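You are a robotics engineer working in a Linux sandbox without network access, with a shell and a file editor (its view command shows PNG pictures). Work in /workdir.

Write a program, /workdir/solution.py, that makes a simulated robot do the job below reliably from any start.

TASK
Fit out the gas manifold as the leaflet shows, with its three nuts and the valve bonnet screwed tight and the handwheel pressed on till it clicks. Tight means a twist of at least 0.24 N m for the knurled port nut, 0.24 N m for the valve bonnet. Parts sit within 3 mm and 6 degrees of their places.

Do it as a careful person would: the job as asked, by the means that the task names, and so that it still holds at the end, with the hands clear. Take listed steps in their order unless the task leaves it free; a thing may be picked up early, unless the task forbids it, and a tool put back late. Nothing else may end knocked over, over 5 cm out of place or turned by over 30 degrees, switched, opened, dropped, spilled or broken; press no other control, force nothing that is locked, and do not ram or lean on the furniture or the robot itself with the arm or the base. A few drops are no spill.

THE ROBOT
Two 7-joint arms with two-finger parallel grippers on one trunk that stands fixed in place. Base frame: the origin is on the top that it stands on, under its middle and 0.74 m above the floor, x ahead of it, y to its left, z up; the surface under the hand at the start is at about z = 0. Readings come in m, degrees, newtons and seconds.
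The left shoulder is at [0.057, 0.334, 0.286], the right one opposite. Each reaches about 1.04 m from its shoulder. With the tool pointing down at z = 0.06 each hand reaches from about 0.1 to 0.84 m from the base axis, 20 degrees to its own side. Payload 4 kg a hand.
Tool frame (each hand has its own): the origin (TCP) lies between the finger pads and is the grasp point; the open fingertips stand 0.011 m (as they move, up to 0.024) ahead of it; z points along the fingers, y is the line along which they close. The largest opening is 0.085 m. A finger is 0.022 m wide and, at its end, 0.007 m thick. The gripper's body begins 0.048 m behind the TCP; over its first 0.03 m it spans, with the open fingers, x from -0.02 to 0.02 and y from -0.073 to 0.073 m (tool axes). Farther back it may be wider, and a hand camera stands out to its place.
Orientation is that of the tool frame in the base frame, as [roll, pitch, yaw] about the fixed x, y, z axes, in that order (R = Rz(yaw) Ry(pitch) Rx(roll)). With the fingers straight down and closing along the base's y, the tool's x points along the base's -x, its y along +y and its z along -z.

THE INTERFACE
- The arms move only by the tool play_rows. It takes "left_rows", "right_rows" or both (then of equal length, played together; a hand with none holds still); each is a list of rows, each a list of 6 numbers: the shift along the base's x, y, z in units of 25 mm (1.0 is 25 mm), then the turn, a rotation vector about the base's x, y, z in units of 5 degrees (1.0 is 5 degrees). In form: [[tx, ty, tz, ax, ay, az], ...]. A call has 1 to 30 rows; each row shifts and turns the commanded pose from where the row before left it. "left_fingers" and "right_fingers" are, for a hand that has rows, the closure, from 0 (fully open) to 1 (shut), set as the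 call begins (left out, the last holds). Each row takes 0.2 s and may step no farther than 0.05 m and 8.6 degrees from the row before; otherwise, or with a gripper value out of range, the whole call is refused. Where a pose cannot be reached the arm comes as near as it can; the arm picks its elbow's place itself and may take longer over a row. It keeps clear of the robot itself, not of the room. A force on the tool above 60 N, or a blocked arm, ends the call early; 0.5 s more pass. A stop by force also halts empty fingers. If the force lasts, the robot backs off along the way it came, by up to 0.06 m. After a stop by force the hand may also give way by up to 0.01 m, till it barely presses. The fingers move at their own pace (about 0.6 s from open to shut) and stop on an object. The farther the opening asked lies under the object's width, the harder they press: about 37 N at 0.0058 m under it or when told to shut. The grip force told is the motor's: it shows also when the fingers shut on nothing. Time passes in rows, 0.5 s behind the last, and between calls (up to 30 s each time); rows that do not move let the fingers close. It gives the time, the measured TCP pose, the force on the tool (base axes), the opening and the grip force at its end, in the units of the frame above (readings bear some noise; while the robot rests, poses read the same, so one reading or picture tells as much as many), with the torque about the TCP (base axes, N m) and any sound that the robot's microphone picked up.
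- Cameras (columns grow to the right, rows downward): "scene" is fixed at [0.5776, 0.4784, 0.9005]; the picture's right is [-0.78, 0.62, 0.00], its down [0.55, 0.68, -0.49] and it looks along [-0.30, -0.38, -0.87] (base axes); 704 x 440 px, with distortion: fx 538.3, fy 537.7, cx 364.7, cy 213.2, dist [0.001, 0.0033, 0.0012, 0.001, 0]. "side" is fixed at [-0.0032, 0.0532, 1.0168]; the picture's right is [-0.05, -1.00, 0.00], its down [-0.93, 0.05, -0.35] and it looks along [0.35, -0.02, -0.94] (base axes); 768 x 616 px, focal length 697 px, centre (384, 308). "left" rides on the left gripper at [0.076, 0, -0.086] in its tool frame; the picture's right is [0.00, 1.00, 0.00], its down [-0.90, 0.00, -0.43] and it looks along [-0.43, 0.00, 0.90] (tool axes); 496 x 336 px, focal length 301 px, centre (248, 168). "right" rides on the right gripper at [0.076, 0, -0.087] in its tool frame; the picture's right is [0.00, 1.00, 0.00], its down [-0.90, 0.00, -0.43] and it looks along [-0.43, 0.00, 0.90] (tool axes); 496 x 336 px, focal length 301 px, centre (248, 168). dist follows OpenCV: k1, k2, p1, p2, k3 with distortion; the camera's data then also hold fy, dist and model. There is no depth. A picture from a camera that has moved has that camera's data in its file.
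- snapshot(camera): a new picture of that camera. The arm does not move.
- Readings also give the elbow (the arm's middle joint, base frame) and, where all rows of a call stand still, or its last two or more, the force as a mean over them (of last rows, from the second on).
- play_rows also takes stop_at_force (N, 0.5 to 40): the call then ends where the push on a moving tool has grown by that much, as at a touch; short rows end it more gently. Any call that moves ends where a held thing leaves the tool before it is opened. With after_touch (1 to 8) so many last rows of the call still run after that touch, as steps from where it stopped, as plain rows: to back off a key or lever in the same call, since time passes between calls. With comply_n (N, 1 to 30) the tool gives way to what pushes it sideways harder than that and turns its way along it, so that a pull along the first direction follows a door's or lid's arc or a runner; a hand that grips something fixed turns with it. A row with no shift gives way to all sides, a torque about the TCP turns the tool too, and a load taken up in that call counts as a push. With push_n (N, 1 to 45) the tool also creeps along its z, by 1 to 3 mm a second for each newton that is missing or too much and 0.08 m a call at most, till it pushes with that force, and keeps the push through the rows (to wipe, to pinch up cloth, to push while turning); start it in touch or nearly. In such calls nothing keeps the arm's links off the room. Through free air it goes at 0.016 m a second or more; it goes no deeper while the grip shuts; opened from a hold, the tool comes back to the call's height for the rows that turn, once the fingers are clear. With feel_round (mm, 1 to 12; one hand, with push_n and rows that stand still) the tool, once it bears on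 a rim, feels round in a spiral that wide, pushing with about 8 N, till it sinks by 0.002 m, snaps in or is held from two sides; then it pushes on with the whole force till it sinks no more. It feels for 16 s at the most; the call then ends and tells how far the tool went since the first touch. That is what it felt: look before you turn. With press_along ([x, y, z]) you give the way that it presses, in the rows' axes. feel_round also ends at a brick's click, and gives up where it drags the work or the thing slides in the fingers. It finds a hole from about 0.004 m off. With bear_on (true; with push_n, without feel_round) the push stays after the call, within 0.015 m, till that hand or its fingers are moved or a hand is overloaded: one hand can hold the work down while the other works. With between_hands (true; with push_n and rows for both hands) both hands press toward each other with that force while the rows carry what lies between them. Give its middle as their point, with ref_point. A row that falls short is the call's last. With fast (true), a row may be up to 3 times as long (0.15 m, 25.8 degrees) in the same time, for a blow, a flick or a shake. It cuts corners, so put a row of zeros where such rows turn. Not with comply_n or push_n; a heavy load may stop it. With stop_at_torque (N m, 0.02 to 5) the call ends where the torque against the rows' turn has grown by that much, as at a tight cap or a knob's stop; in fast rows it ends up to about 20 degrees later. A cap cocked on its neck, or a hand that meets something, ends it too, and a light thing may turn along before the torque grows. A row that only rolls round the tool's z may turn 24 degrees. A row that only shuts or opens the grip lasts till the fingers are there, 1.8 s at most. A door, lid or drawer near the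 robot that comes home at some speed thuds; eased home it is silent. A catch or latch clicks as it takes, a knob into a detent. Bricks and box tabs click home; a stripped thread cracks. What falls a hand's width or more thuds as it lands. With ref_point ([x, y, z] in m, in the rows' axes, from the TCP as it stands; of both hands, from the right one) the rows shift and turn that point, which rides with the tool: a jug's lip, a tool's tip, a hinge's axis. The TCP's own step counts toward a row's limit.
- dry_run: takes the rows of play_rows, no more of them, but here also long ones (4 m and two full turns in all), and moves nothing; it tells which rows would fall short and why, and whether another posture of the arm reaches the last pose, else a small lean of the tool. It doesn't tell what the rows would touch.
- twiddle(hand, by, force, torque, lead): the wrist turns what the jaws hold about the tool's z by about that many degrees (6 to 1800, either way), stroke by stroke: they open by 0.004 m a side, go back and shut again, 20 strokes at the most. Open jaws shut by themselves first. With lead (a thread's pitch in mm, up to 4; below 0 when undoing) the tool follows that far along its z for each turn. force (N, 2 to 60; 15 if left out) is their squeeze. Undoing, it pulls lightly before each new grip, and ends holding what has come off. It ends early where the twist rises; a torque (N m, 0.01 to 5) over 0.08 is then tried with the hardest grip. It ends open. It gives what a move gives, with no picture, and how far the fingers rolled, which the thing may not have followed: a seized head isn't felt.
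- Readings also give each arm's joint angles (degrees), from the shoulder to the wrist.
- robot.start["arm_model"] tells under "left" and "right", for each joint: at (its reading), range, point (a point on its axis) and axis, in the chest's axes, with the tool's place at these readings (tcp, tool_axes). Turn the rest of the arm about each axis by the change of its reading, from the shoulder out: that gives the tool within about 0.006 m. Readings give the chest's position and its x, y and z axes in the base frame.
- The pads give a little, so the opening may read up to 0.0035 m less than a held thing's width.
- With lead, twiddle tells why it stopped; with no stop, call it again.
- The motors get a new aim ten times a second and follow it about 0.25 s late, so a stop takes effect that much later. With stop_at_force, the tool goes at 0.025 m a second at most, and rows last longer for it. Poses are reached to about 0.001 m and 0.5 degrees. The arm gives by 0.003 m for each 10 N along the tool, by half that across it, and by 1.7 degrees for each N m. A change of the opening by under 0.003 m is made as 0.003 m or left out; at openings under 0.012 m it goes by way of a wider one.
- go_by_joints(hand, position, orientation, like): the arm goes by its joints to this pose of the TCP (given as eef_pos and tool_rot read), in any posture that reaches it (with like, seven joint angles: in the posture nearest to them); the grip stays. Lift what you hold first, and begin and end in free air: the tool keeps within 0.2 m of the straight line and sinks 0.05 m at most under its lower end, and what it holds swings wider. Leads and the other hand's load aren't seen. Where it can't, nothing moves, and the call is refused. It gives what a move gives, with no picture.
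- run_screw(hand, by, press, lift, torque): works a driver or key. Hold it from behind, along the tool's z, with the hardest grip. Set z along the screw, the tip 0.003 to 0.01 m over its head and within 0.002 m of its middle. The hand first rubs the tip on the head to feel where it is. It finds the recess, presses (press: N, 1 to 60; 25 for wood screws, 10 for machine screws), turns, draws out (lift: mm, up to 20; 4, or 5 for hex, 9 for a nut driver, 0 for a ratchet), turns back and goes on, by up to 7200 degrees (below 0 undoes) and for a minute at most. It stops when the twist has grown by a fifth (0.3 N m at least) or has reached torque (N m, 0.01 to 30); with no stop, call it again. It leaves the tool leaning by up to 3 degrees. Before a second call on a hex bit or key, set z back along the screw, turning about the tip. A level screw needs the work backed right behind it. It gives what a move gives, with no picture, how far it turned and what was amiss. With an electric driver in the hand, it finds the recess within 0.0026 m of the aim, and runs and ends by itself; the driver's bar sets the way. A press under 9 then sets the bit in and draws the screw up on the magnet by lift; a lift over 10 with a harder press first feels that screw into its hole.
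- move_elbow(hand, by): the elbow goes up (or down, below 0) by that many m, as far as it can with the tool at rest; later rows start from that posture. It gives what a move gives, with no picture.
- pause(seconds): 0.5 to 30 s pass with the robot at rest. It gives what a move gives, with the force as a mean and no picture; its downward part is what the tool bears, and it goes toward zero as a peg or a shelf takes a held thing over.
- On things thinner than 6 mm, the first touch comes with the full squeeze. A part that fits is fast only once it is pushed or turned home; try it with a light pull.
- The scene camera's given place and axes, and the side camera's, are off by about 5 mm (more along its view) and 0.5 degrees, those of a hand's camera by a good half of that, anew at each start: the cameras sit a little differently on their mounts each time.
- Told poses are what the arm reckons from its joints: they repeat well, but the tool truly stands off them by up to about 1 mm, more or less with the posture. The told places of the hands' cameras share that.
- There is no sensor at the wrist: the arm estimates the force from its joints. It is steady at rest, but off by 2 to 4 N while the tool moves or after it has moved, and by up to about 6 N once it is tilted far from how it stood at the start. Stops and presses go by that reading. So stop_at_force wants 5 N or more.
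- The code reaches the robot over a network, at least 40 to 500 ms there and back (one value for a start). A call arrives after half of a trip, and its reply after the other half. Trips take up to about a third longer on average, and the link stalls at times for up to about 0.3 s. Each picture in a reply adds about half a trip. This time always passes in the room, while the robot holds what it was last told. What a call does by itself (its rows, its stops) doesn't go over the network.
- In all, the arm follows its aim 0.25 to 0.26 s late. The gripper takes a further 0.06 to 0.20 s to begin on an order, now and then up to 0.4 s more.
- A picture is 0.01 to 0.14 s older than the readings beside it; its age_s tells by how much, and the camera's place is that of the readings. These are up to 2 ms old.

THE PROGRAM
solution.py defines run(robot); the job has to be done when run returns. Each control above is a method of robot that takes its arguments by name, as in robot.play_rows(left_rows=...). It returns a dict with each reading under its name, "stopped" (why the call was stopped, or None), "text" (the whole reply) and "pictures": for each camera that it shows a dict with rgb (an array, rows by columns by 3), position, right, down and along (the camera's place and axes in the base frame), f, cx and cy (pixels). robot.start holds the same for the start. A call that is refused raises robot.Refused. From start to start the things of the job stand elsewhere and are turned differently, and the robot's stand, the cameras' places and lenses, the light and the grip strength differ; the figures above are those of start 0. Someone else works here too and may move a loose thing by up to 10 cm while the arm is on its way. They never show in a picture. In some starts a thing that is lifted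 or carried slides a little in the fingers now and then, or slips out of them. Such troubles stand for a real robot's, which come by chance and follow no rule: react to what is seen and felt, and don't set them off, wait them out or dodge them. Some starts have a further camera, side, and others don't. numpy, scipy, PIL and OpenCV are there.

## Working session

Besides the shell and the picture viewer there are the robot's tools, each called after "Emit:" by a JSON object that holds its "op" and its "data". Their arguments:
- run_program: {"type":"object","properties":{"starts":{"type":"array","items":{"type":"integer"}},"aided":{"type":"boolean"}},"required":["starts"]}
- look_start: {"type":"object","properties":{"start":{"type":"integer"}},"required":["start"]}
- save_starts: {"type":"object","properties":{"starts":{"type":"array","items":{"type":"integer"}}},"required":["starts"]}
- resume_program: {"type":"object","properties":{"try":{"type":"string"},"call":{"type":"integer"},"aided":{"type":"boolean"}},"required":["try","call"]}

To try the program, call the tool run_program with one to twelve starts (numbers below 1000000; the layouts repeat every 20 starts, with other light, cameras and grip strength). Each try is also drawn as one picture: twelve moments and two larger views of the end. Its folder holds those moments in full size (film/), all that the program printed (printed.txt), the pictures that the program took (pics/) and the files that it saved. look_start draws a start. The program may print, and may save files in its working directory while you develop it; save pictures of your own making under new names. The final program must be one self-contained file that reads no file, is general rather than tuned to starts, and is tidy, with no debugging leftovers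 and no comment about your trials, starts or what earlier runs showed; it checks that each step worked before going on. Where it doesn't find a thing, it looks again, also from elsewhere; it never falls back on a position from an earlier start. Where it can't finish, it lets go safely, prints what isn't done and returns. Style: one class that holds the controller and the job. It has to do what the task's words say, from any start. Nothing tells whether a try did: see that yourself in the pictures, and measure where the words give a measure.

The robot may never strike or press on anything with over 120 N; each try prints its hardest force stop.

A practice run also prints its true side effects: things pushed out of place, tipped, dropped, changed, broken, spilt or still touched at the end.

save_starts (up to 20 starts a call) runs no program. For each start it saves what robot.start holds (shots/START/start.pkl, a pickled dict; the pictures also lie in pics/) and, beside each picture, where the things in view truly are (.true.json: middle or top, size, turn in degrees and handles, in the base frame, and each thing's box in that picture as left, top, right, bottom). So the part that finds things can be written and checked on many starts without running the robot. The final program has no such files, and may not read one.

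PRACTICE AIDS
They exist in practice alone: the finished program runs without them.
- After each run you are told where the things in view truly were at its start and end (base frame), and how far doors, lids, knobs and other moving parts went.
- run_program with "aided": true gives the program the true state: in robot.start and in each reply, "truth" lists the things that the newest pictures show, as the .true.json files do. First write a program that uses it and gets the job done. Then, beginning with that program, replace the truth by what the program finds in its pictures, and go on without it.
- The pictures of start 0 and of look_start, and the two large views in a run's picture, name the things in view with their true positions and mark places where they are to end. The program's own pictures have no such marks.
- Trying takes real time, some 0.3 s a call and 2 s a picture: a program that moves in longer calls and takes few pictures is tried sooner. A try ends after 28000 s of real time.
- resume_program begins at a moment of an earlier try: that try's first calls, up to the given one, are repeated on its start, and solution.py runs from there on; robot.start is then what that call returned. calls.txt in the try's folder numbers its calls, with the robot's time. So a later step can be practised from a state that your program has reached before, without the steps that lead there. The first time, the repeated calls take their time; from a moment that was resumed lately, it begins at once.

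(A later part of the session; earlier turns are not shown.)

```bash
cd /workdir; grep -h " guide " runs/026_*/log.txt runs/029_*/log.txt | awk '{k=$5; s=$NF; n[k]++; if (s<0.45) print k, s}' | sort | uniq -c | head -40; cat x7.py; grep -h "EXP\|RESULT" runs/027*/log.txt runs/028*/log.txt | cut -c1-170 | head -70
```

```text
      1 copper 0.4273
      1 copper 0.4458
      1 port 0.4328
      1 port 0.4460

# experiment: ways to pinch a flat ring, and dragging
def _true(self, kind, p): return np.array(_near(self, kind, p)['centre'])
def _exp(self):
    rng = np.random.default_rng(5)
    for action in (self.prepare, self.take_inventory):
        while not self.attempt(action): continue
    while not self.attempt(self.fetch, 'ring', 'GAS'): pass
    hand = self.in_use
    self.set_down(hand, [0])
    ring = self.loose[-1]; home = ring.centre.copy(); heading = self.aim[hand][3]
    self.loose = [t for t in self.loose if not (t.kind == 'ring' and t.stand)] ; self.read_stores = lambda: None
    def one(rise, steps):
        self.set_fingers(hand, 0.025); view = self.snap(hand)
        t = _near(self, 'ring', home); c = np.array(t['centre'])
        if 20 < t['tilt'] < 160 or apart(c, self.position(hand)) > 0.04:
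            self.forget(*self.known('ring')); self.loose.append(body('ring', c)); self.failures.clear()
            self.log('EDGE', c, t['tilt'])
            if self.attempt(self.fetch, 'ring', 'GAS'):
                self.log('EDGE got', self.upright_pitch(self.held[self.in_use])); self.attempt(self.empty_hands)
            self.use(hand); self.set_fingers(hand, 0.025); self.look(hand, self.last_seen['ring'] * (1, 1, 0), 0.25)
            c = _true(self, 'ring', home); self.travel(hand, np.r_[c[:2], 0.07, heading, 0])
            return
        self.go(hand, np.r_[c[:2], 0.075, heading + rng.uniform(-15, 15), 0])
        seen = self.relocate([self.snap(hand)], body('ring', np.r_[c[:2], 0.0119]), 0.003).centre
        self.take_up_pose(hand)
        pose = np.r_[seen[:2], 0.0355, self.aim[hand][3], 0]
        self.play(hand, [pose], step=0.004, stop_at_force=8.0)
        self.line_up(hand, pose[:3])
        touched = self.touch_down(hand, 0.004, 6.0, 0.001); z = self.position(hand)[2]
        if touched and rise: self.go(hand, shifted(self.aim[hand], 0.001 * rise * UP))
        g = []
        for o in steps:
            self.set_fingers(hand, o / 1000); g.append((self.opening(hand), self.reading[hand + '_grip_force']))
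        g += [self.position(hand)[2], self.reading[hand + '_wrist_force'][2], round(float((self.position(hand) - seen) @ tool_axes(pose)[:, 1]), 4)]
        self.play(hand, [shifted(pose, LIFT * UP)], step=0.012); self.play(hand, [shifted(pose, LIFT * UP)], step=0.012); self.snap(hand)
        t = _near(self, 'ring', self.position(hand))
        self.log('TRY', rise, steps, 'OK' if t['centre'][2] > 0.03 else 'FAIL', touched, z, g, self.opening(hand), (t['centre'] - self.position(hand)) @ self.orientation(hand), t.get('tilt'))
        if t['centre'][2] > 0.03:
            self.go(hand, np.r_[home[:2], 0.036, pose[3:]], step=0.012); self.set_fingers(hand, 0.025); self.go(hand, shifted(self.aim[hand], LIFT * UP))
    for rep in range(6):
        for rise, steps in ((0, (21.5, 18.3, 15)), (1, (21.5, 18.3, 15)), (0, (20.3, 17)), (1, (15,)), (1, (21.5, 18.3, 15, 11.5))):
            try: one(rise, steps)
            except RuntimeError as e: self.log('TROUBLE', e)
    self.forget(*self.known('ring')); self.last_seen['ring'] = self.position(hand)
    for kind in ('ring', 'copper pipe'):
      try:
        if kind != 'ring':
            self.set_fingers(hand, 0.05); self.snap(hand)
            while not self.attempt(self.fetch, kind, 'GAS'): pass
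            hand = self.in_use; held = self.held[hand]
            spot = self.free_spots(hand, self.kit_point((-0.12, 0.1, 0)), ())[0]
            self.travel(hand, poses_placing(held.centre, spot + 0.055 * UP, np.r_[self.aim[hand][3], 25])); self.let_go(hand)
        for rep in range(4):
            try:
                thing = self.locate(kind, home); before = _true(self, kind, thing.centre)
                self.drag_clear(thing); self.snap(self.in_use)
                self.log('DRAG', kind, _true(self, kind, thing.centre) - before, _near(self, kind, thing.centre).get('tilt'))
            except RuntimeError as e: self.log('TROUBLE', e)
        self.__dict__.pop('read_stores', None); self.read_stores()
      except RuntimeError as e: self.log('TROUBLE', e)
ManifoldJob.run = _exp
```

```bash
cd /workdir; ls -d runs/027* runs/028*; grep -h " TRY " runs/027*/log.txt runs/028*/log.txt | cut -d' ' -f5- | sed 's/\([ [(-]\)0\./\1./g' | sort -s -k1,4 | cut -c1-170 | head -100
```

```text
runs/027_start44
runs/027_start48
runs/028_start44
runs/028_start48
-1 4 FAIL True .0335 (.0155, .9, .0343, 6.8, -.0009) .0151 [.0006 .0016 .0498] 90
-1 4 OK True .0334 (.012, 2.0, .0344, 6.6, -.0018) .0124 [ .0012 -.0001 .0216] 1
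0 (20.3, 17) FAIL True .034 [(.0205, .3), (.018, .6), .0343, .9, .0004] .0173 [ .0008 -.001 .0583] 0
0 (20.3, 17) FAIL True .0338 [(.0205, .5), (.0176, .8), .0341, .6, .0002] .0176 [.0012 .0004 .0588] 0
0 (20.3, 17) FAIL True .0338 [(.0212, .0), (.0176, .7), .0342, .7, -.0002] .0173 [ .0009 -.0008 .0587] 0
0 (20.3, 17) FAIL True .0338 [(.0202, .2), (.0173, .5), .0343, 1.9, .0002] .0169 [ .001 -. .0588] 0
0 (20.3, 17) FAIL True .0339 [(.0202, .3), (.0176, .6), .0343, 2.0, .0002] .0173 [.001 .0009 .0586] 0
0 (20.3, 17) FAIL True .0338 [(.0207, .2), (.0173, 1.2), .0341, .0, -.0005] .0168 [.0009 .0001 .0588] 0
0 (20.3, 17) FAIL True .0338 [(.0205, .0), (.0177, 1.3), .0341, -1.1, -.0] .0173 [.0008 .0006 .0584] 0
0 (20.3, 17) FAIL True .0338 [(.0205, .2), (.0179, 1.2), .0341, -1.0, -.0001] .0177 [.0007 .0002 .0584] 0
0 (20.3, 17) FAIL True .0338 [(.0205, .0), (.0177, .5), .0342, -.4, -.0004] .0173 [.001 .0001 .0586] 0
0 (20.3, 17) FAIL True .0342 [(.0205, .1), (.0177, .8), .0345, -.5, .0002] .0173 [-.0016 .0003 .0585] 0
0 (20.3, 17) OK True .0342 [(.0209, .4), (.0144, 1.9), .0346, 1.2, -.0] .0144 [ .0005 -.0005 .0223] 0
0 (20.3, 17) OK True .0339 [(.0205, .3), (.0168, .4), .0342, -1.1, .0] .0168 [.0018 .0002 .0223] 0
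0 (21.5, 18.3, 15) OK True .0338 [(.0216, .3), (.0187, .5), (.0148, 1.9), .0345, .6, .0004] .0148 [ .0008 -.0004 .0226] 0
0 (21.5, 18.3, 15) FAIL True .034 [(.0216, .5), (.0191, 1.5), (.0166, 1.6), .0344, 1.9, .0003] .0158 [ .0011 -.0003 .0578] 0
0 (21.5, 18.3, 15) OK True .034 [(.0216, .1), (.0187, .8), (.0144, 1.7), .0344, 1.8, .0001] .0144 [ .0005 -.001 .0226] 0
0 (21.5, 18.3, 15) OK True .0338 [(.0216, .1), (.0184, .5), (.0144, 1.4), .0341, 1.9, -.0002] .0144 [ .0008 -. .0221] 0
0 (21.5, 18.3, 15) OK True .0339 [(.0216, .1), (.0191, 1.9), (.014, 1.3), .0344, 1.0, .0001] .014 [ .0008 -.0001 .0225] 0
0 (21.5, 18.3, 15) OK True .0339 [(.0212, .4), (.0187, .0), (.0144, 1.5), .0343, 1.7, .0] .0144 [ .0001 -.0006 .0218] 1
0 (21.5, 18.3, 15) OK True .0338 [(.0221, .4), (.0184, 1.2), (.014, 1.8), .0342, -.7, -.0001] .014 [-.0001 .0002 .0228] 0
0 (21.5, 18.3, 15) FAIL True .0339 [(.0216, .3), (.0191, .5), (.0147, .1), .0342, -2.0, -.0007] .0147 [.0023 .0078 .0586] 0
0 (21.5, 18.3, 15) OK True .0339 [(.0216, .1), (.0189, .9), (.0136, 2.0), .0343, .0, .0] .0136 [ .0008 -.0001 .0209] 9
0 (21.5, 18.3, 15) OK True .0338 [(.0212, .4), (.0191, .0), (.0161, 1.4), .0342, -1.4, -.0002] .0156 [.0003 . .0237] 1
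0 (21.5, 18.3, 15) FAIL True .034 [(.0212, .1), (.0184, .8), (.0124, 3.5), .0344, -1.1, -.0005] .0152 [ .0012 -.0002 .0579] 0
0 (21.5, 18.3, 15) FAIL True .0339 [(.0216, .0), (.0191, .7), (.0161, 1.5), .0342, -1.2, -.0001] .0152 [.002 .0006 .0584] 0
0 3 FAIL False .0333 (.0166, .3, .0343, 1.7, .0002) .0166 [-.0002 -.0005 .052 ] 90
0 3 FAIL True .0334 (.0161, .1, .0341, 2.4, .0017) .0161 [ .0007 -.003 .058 ] 0
0 3 OK True .0333 (.0169, 2.0, .0343, 2.9, .0008) .0166 [-.001 -. .021] 172
0 3 OK True .0332 (.0163, .5, .0342, 2.3, .0003) .0163 [ .0007 -.0001 .0216] 173
0 5 FAIL True .0335 (.014, .0, .0342, 3.9, -.0019) .014 [-.0001 .0021 .0498] 90
0 5 FAIL True .0333 (.0145, 2.1, .0343, 2.1, .0017) .014 [.0016 .0017 .058 ] 0
0 5 FAIL True .0335 (.0145, .5, .0343, 2.3, -.0025) .014 [-.0003 -.0093 .0577] 180
0 5 OK True .0336 (.0144, 1.7, .0344, 2.1, .0015) .0144 [ .0013 -.0006 .0198] 163
0 8 FAIL False .0332 (.0112, .0, .0344, 2.2, -.0018) .0112 [-.0006 -.0086 .0594] 0
0 8 FAIL True .0334 (.0112, .1, .0343, 3.5, -.0024) .0112 [-.0037 .0002 .0501] 90
0 8 OK True .0334 (.0103, 9.7, .0345, 1.7, -.0011) .0103 [ .0005 -.0001 .0219] 5
1 (15,) FAIL True .034 [(.0155, .7), .0353, 2.0, .0] .0151 [.0017 .0003 .0582] 0
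1 (15,) FAIL True .0339 [(.0151, 1.5), .0352, 1.0, .0002] .0148 [ .0013 -.0014 .0588] 0
1 (15,) FAIL True .0338 [(.0155, 1.7), .0361, 4.9, -.0006] .0151 [ .0018 -.0023 .0582] 0
1 (15,) FAIL True .0339 [(.0152, 1.1), .0351, .4, -.0002] .0145 [ .0011 -.0022 .0582] 0
1 (15,) OK False .0339 [(.0133, .1), .0343, 10.6, -.0001] .0137 [ .0006 -.0001 .0231] 1
1 (15,) OK True .034 [(.0155, 1.0), .035, .4, .0006] .0158 [ .0015 -.0002 .0231] 0
1 (15,) OK True .0339 [(.0151, 1.2), .0351, .4, -.0002] .0151 [ .0014 -.0006 .0235] 0
1 (15,) OK True .0339 [(.0152, 1.3), .0351, .3, -.0004] .0152 [.0008 .0005 .0231] 0
1 (15,) OK True .0338 [(.0152, 1.4), .0349, -1.8, -.0005] .0152 [-.0002 .0004 .0227] 2
1 (15,) OK True .0338 [(.0156, 1.2), .0351, -1.6, -.0006] .0156 [.0008 .001 .0237] 0
1 (15,) OK True .0338 [(.0156, 1.1), .0353, -.8, .0] .0156 [ .001 -.0001 .0237] 0
1 (15,) OK True .0341 [(.0156, 1.7), .0352, -.6, -.0002] .0156 [.001 .0003 .0231] 1
1 (21.5, 18.3, 15) OK True .0339 [(.0212, .1), (.0184, .1), (.0155, 1.1), .0352, 2.1, -.001] .0155 [ .0004 -.0023 .0237] 1
1 (21.5, 18.3, 15) OK True .034 [(.022, .0), (.018, .9), (.0148, 1.3), .0352, -.5, -.0006] .0148 [ .001 -.0028 .023 ] 0
1 (21.5, 18.3, 15) OK True .0339 [(.0212, .0), (.0184, .7), (.0158, 1.4), .0352, 1.8, .0001] .0158 [.0008 .0013 .0234] 0
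1 (21.5, 18.3, 15) OK True .0338 [(.0212, .1), (.0184, .6), (.0148, 1.3), .0351, -1.1, -.0005] .0148 [ .0003 -.001 .0235] 0
1 (21.5, 18.3, 15) FAIL True .034 [(.0216, .0), (.018, 1.0), (.0148, 1.2), .0354, 1.4, .0001] .014 [.0011 .0018 .0587] 0
1 (21.5, 18.3, 15) OK True .0336 [(.0212, .1), (.0184, .9), (.0144, 2.1), .0349, 1.9, .0] .0144 [ .0009 -.0002 .0238] 0
1 (21.5, 18.3, 15) OK True .0339 [(.0221, .2), (.0179, .5), (.014, 1.9), .0351, -.5, -.0004] .0136 [.0004 . .0235] 0
1 (21.5, 18.3, 15) FAIL True .034 [(.0216, .1), (.0191, .6), (.0136, 2.5), .0351, -.7, -.0004] .0156 [ .0012 -.001 .0581] 0
1 (21.5, 18.3, 15) OK True .0339 [(.0216, .1), (.0184, .3), (.0136, 2.5), .035, -.1, -.0005] .0136 [.0001 .0008 .0223] 1
1 (21.5, 18.3, 15) OK True .034 [(.0216, .0), (.0189, .6), (.0136, 2.3), .0352, -.1, .0] .0136 [.0008 .0005 .0237] 0
1 (21.5, 18.3, 15) FAIL True .0339 [(.0212, .1), (.0184, .6), (.0156, .2), .0362, 4.2, -.0004] .0156 [ .0005 -.0053 .0581] 0
1 (21.5, 18.3, 15) FAIL True .034 [(.0212, .0), (.0184, .3), (.014, 2.3), .0354, -1.3, .0002] .0131 [.0002 .0083 .0581] 0
1 (21.5, 18.3, 15, 11.5) FAIL True .034 [(.0216, .0), (.0191, .6), (.0148, 1.5), (.0104, .1), .0364, 3.5, .0004] .0104 [.0003 .003 .0583] 0
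1 (21.5, 18.3, 15, 11.5) FAIL True .0339 [(.022, .1), (.018, .0), (.0148, .7), (.0119, 3.0), .0357, 2.0, -.0005] .0108 [.0005 .0002 .0586] 0
1 (21.5, 18.3, 15, 11.5) OK True .0341 [(.0216, .1), (.0187, .2), (.0144, 1.9), (.0119, 3.6), .0355, 1.5, .0004] .0119 [ .0012 -.0002 .0234] 1
1 (21.5, 18.3, 15, 11.5) FAIL True .0338 [(.0212, .1), (.0184, .5), (.0148, .9), (.0108, .0), .0365, 3.1, -.0003] .0108 [ .0012 -.0042 .0586] 0
1 (21.5, 18.3, 15, 11.5) FAIL True .0338 [(.0216, .0), (.0187, .3), (.0144, 1.4), (.0119, 2.2), .036, 4.7, -.0] .0104 [ . -.0004 .0585] 0
1 (21.5, 18.3, 15, 11.5) FAIL True .034 [(.0212, .1), (.0184, 1.2), (.0148, 1.1), (.0122, 3.0), .0357, 3.2, -.0005] .0108 [ .0003 -.0009 .0584] 0
1 (21.5, 18.3, 15, 11.5) FAIL True .0339 [(.0212, .0), (.0184, .2), (.014, 1.7), (.0097, .1), .0364, 5.9, .0004] .0097 [.0012 .0007 .0584] 0
1 (21.5, 18.3, 15, 11.5) FAIL True .0339 [(.0212, .0), (.0184, .6), (.014, 2.3), (.0115, 4.9), .0356, .3, .0001] .0124 [.002 .0018 .0587] 0
1 (21.5, 18.3, 15, 11.5) FAIL True .034 [(.0216, .1), (.0189, .3), (.0152, .7), (.0115, 3.6), .036, .7, -.0003] .0099 [.0018 .0005 .0583] 0
1 (21.5, 18.3, 15, 11.5) FAIL True .0337 [(.0216, .0), (.0189, 1.0), (.014, 3.3), (.0113, .1), .0365, .4, .0] .0113 [ .0018 -.0004 .0597] 0
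1 (21.5, 18.3, 15, 11.5) OK True .0339 [(.0216, .2), (.0189, 1.1), (.0136, 1.7), (.012, 4.2), .0353, -.2, -.0002] .012 [ .0007 -.0029 .0226] 3
1 (21.5, 18.3, 15, 11.5) FAIL True .0341 [(.0216, .0), (.0189, .0), (.0136, 2.1), (.0115, 3.6), .0361, 8.8, .0002] .0103 [.0006 .005 .0584] 0
1 12 FAIL True .0334 (.0068, .1, .0344, 1.0, -.0017) .0068 [-.0013 .0008 .0495] 90
1 12 FAIL True .0333 (.0064, .0, .0344, -1.5, -.0019) .0064 [-.0003 -.0012 .05 ] 88
1 3 FAIL False .0339 (.0166, .0, .0344, 2.7, -.0031) .0166 [.0009 .0027 .0521] 90
1 3 FAIL True .0334 (.0169, .4, .0343, .7, -.0021) .0166 [.0002 .0023 .0582] 180
1 3 FAIL True .0335 (.0163, .8, .0343, -1.5, -.0011) .0161 [.0012 .0002 .0575] 0
1 3 FAIL True .0331 (.0163, .1, .0343, -1.1, -.002) .0163 [.0039 .0039 .0581] 180
1 5 FAIL True .0336 (.0137, .1, .0347, 2.7, -.0016) .0137 [-.0012 -.0125 .0573] 180
1 5 FAIL True .0336 (.014, .1, .0346, .7, .0005) .014 [-.0003 -.0007 .0491] 90
1 5 FAIL True .0333 (.0145, .1, .0344, -.9, .0009) .0145 [ .0009 -.0012 .0495] 90
1 5 OK True .0335 (.0136, 1.6, .0345, -1.1, -.0012) .0136 [.0001 .0005 .0214] 10
```

```bash
cd /workdir; cat > t27.py <<'EOF'
import glob,re
for f in sorted(glob.glob('runs/02[69]_*/log.txt')):
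    step=None; out=[]; cur=None
    for l in open(f):
        if 'STEP' in l: step=l.split('STEP')[1]
        if not step or 'ring' not in step: continue
        m=re.search(r'gripped ([\d.]+) \[(.*?)\] ([\d.]+)',l)
        if m: cur=f"{float(m[1])*1000:.1f}/{float(m[3]):.0f}N"; out.append(cur)
        m=re.search(r'  held \[(.*?)\] \[(.*?)\] was \[(.*?)\]',l)
        if m:
            a=[float(x)*1000 for x in m[1].split()]; b=[float(x)*1000 for x in m[3].split()]
            out[-1]+=f" dz{a[2]-b[2]:.1f}"
        m=re.search(r'LOST ring \[(.*?)\]',l)
        if m: out[-1]+=f" LOST@z{float(m[1].split()[2]):.2f}"
    print(f[5:16],' | '.join(out))
EOF
python t27.py; grep -h "  held .*TRUE" runs/0[01]*/log.txt runs/02[0-5]*/log.txt 2>/dev/null | grep "was \[[^]]*0\.02[12]" | sed 's/\[[0-9., ]*\] | TRUE/| TRUE/' | cut -c1-190 | head -12
```

```text
026_start40 19.0/29N dz-1.3 | 19.7/29N dz-2.1 | 19.7/26N dz-1.1
026_start41 19.1/41N dz0.8 | 19.6/41N dz0.4 | 19.1/32N dz-3.5
026_start42 19.2/31N dz0.1 | 19.6/32N dz0.0 | 19.6/30N dz-1.2
026_start43 19.2/27N dz-0.5 | 19.2/27N dz-2.1 | 19.2/26N dz-1.0
026_start44 19.1/22N dz-1.2 | 19.4/20N LOST@z0.14 | 15.1/5N | 19.4/20N dz0.3 | 14.8/2N
026_start45 19.1/27N dz-2.0 | 19.4/26N dz-1.9 | 19.4/27N dz-1.8
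026_start46 19.2/18N dz-0.8 | 19.6/17N dz-1.0 | 19.6/18N dz-1.8
026_start47 19.5/26N dz-0.6 | 19.2/26N dz0.1 | 19.2/26N dz-2.6
026_start48 19.1/36N dz0.1 | 19.6/36N LOST@z0.14 | 19.6/36N dz0.4 | 14.0/0N LOST@z0.07 | 14.5/2N LOST@z0.07 | 14.5/1N LOST@z0.07 | 14.7/1N
026_start49 19.2/33N dz-0.1 | 19.5/25N dz-1.0 | 19.5/25N dz-4.2
029_start50 19.3/25N dz-1.0 | 19.6/25N dz-0.8 | 19.6/24N dz-0.5
029_start51 19.2/19N dz-2.0 | 16.1/10N LOST@z0.07 | 19.6/19N dz-1.7 | 19.6/19N dz-1.3
029_start52 19.2/18N dz-3.1 | 19.2/18N dz-3.0 | 19.6/18N dz-1.6
029_start53 19.2/19N dz-1.6 | 19.6/19N dz-2.1 | 19.6/19N dz-0.3
029_start54 19.6/30N dz-0.6 | 19.6/30N dz-1.0 | 19.2/30N dz-1.4
029_start55 19.1/31N dz-1.2 | 18.7/21N dz-1.6 | 19.5/31N dz0.3
029_start56 19.3/20N dz-1.4 | 19.6/20N LOST@z0.14 | 19.3/20N dz-3.4 | 10.4/0N | 2.0/29N LOST@z0.09 | 14.4/0N LOST@z0.07 | 14.8/1N LOST@z0.07 | 14.0/0N LOST@z0.14 | 14.8/0N LOST@z0.07 | 14.8/0N LOST@z0.07 | 14.8/0N LOST@z0.14
029_start57 19.2/33N dz-1.9 | 14.3/7N | 19.7/33N LOST@z0.14 | 19.2/33N dz-1.7 | 14.9/2N LOST@z0.08 | 14.3/0N LOST@z0.08 | 14.9/2N
029_start58 19.1/30N dz-0.2 | 19.4/29N dz-1.3 | 19.4/30N dz-2.3
029_start59 19.1/37N dz-0.7 | 18.4/22N dz-2.5 | 19.4/37N dz-6.6 dz-0.6 | 14.8/1N LOST@z0.07 | 14.8/1N LOST@z0.07 | 14.0/2N | 14.8/2N
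76 p31 129s  held [-0.0032 0.0004 0.0214] [ 0.0322 0.0001 -0.9995] was [-0.0015 0. 0.0215] | TRUE held [-0.0007 -0.0007 0.0192] tilt 2 age 0
78 p32 131s  held [-0.0028 0.0003 0.0213] [ 0.0536 0.0005 -0.9986] was [-0.0032 0.0004 0.0214] | TRUE held [-0.0008 0.0001 0.0188] tilt 2 age 0
98 p37 156s  held [-0.0022 0.0004 0.021 ] [ 0.0202 0. -0.9998] was [-0.0017 0. 0.021 ] | TRUE held [-0.0016 -0.0003 0.0206] tilt 1 age 0
100 p38 158s  held [-0.002 0.0005 0.0211] [ 0.0133 0.0001 -0.9999] was [-0.0022 0.0004 0.021 ] | TRUE held [-0.0018 -0.0003 0.0214] tilt 0 age 0
102 p39 159s  held [-0.002 0.0004 0.0211] [ 0.0084 0.0001 -1. ] was [-0.002 0.0005 0.0211] | TRUE held [-0.0024 -0.0005 0.0214] tilt 0 age 0
104 p40 161s  held [-0.0021 0.0004 0.0212] [-0.0027 0.0001 -1. ] was [-0.002 0.0004 0.0211] | TRUE held [-0.0016 -0.0009 0.0215] tilt 0 age 0
78 p32 134s  held [-0.0003 -0.0003 0.0212] [-0.0068 0.0002 -1. ] was [-0.0002 0. 0.0215] | TRUE held [ 0.0001 -0.0003 0.0221] tilt 1 age 0
137 p41 224s  held [-0.0097 -0.0001 0.0342] [ 0.3656 -0.0001 -0.9308] was [-0.0001 0. 0.0215] | TRUE held [ 0.0022 -0. 0.0199] tilt 8 age 0
158 p46 252s  held [-0.0049 0.0001 0.0273] [ 0.0179 -0.0001 -0.9998] was [-0.0003 0. 0.0211] | TRUE held [0.0014 0.0006 0.0208] tilt 2 age 0
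98 p36 165s  held [-0.0002 -0.0001 0.021 ] [ 0.0319 0.0003 -0.9995] was [-0.0003 0. 0.0217] | TRUE held [-0. -0.0005 0.0214] tilt 2 age 0
121 p41 196s  held [ 0.0003 -0.0003 0.0188] [ 0.0329 -0.0005 -0.9995] was [0.0002 0. 0.0214] | TRUE held [ 0.0002 -0.0005 0.0202] tilt 4 age 0
152 p48 242s  held [0.0002 0.0008 0.0195] [-0.1799 0.0004 -0.9837] was [0.0005 0. 0.0212] | TRUE held [0.0014 0.0011 0.0206] tilt 1 age 0
```

```bash
cd /workdir; cat ed.py; grep -n "in_use" src/*.py dev.py x4.py x6.py | cut -c1-150; cat x6.py
```

```text
def sub(p,a,b):
    p='/workdir/src/'+p if p[0].isdigit() else p
    s=open(p).read(); assert s.count(a)==1,(p,a,s.count(a)); open(p,'w').write(s.replace(a,b))
def cut(p,start,end,new):
    p='/workdir/src/'+p if p[0].isdigit() else p
    s=open(p).read(); a=s.index(start); b=s.index(end,a) if end else len(s); open(p,'w').write(s[:a]+new+s[b:])
src/15_motion.py:19:        self.in_use = "left"
src/15_motion.py:159:        self.in_use = hand
src/50_job.py:231:            there = self.square_up(self.in_use, port)
src/50_job.py:233:                there = self.verify(self.in_use, port)[0]
src/50_job.py:246:        hand, thing = self.in_use, stack[-1]
x6.py:30:            hand = self.in_use

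# stress test: drop rings and tubes again and again; tube sightings come from the truth
_plain_sightings = ManifoldJob.sightings
def _sightings(self, view, kinds):
    tubes = [k for k in kinds if k in TUBES.values()] if _TRUE_TUBES else []
    found, shown = _plain_sightings(self, view, [k for k in kinds if k not in tubes])
    for kind in tubes:
        t = _near(self, kind, view.place)
        if t is not None and self.in_sight(view, np.array([t['centre']]), 10)[0]:
            found.append(body(kind, np.array(t['centre']) + (0.003, -0.003, 0))); found[-1].score = 1.0
    return found, shown
ManifoldJob.sightings = _sightings
_TRUE_TUBES = True
_HIDE = []
_plain_known, _plain_stores = ManifoldJob.known, ManifoldJob.read_stores
ManifoldJob.known = lambda self, kind: [t for t in _plain_known(self, kind) if not (_HIDE and t.stand)]
ManifoldJob.read_stores = lambda self: None if _HIDE else _plain_stores(self)
def _stress(self):
    rng = np.random.default_rng(int(self.robot.start['pictures']['left']['rgb'].sum() % 100000))
    for action in (self.prepare, self.take_inventory):
        while not self.attempt(action): continue
    for kind, port in [('ring', 'GAS'), *((t, p) for p, t in TUBES.items())]:
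        for cycle in range(4):
            self.log('STEP', kind, cycle)
            self.failures.clear()
            for k in range(3):
                if self.attempt(self.fetch, kind, port): break
            else:
                self.log('RESULT failed', kind, cycle); break
            hand = self.in_use
            self.measure_held(hand, self.snap(hand)) if not (kind == 'ring' and cycle) else None
            self.log('RESULT got', kind, cycle, 'tries', k + 1, self.check_held(hand))
            held = self.held[hand]
            for _ in range(30):
                place = self.kit_point((rng.uniform(-0.12, 0.08), rng.uniform(0.0, 0.33), rng.uniform(0.06, 0.16) - held.shape.foot * 0.7))
                if self.travel(hand, poses_placing(held.centre, place, np.r_[self.aim[hand][3], self.aim[hand][4]])): break
            if cycle == 3:
                self.attempt(self.empty_hands); break
            self.set_fingers(hand, held.width + 0.012)
            self.command('pause', seconds=1.0)
            self.held[hand] = None; self.last_seen[kind] = self.position(hand)
            if kind == 'ring': _HIDE.append(1)
            self.log('INJECT drop', kind, self.kit_coordinates(self.position(hand)))
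        _HIDE.clear()
ManifoldJob.run = _stress
```

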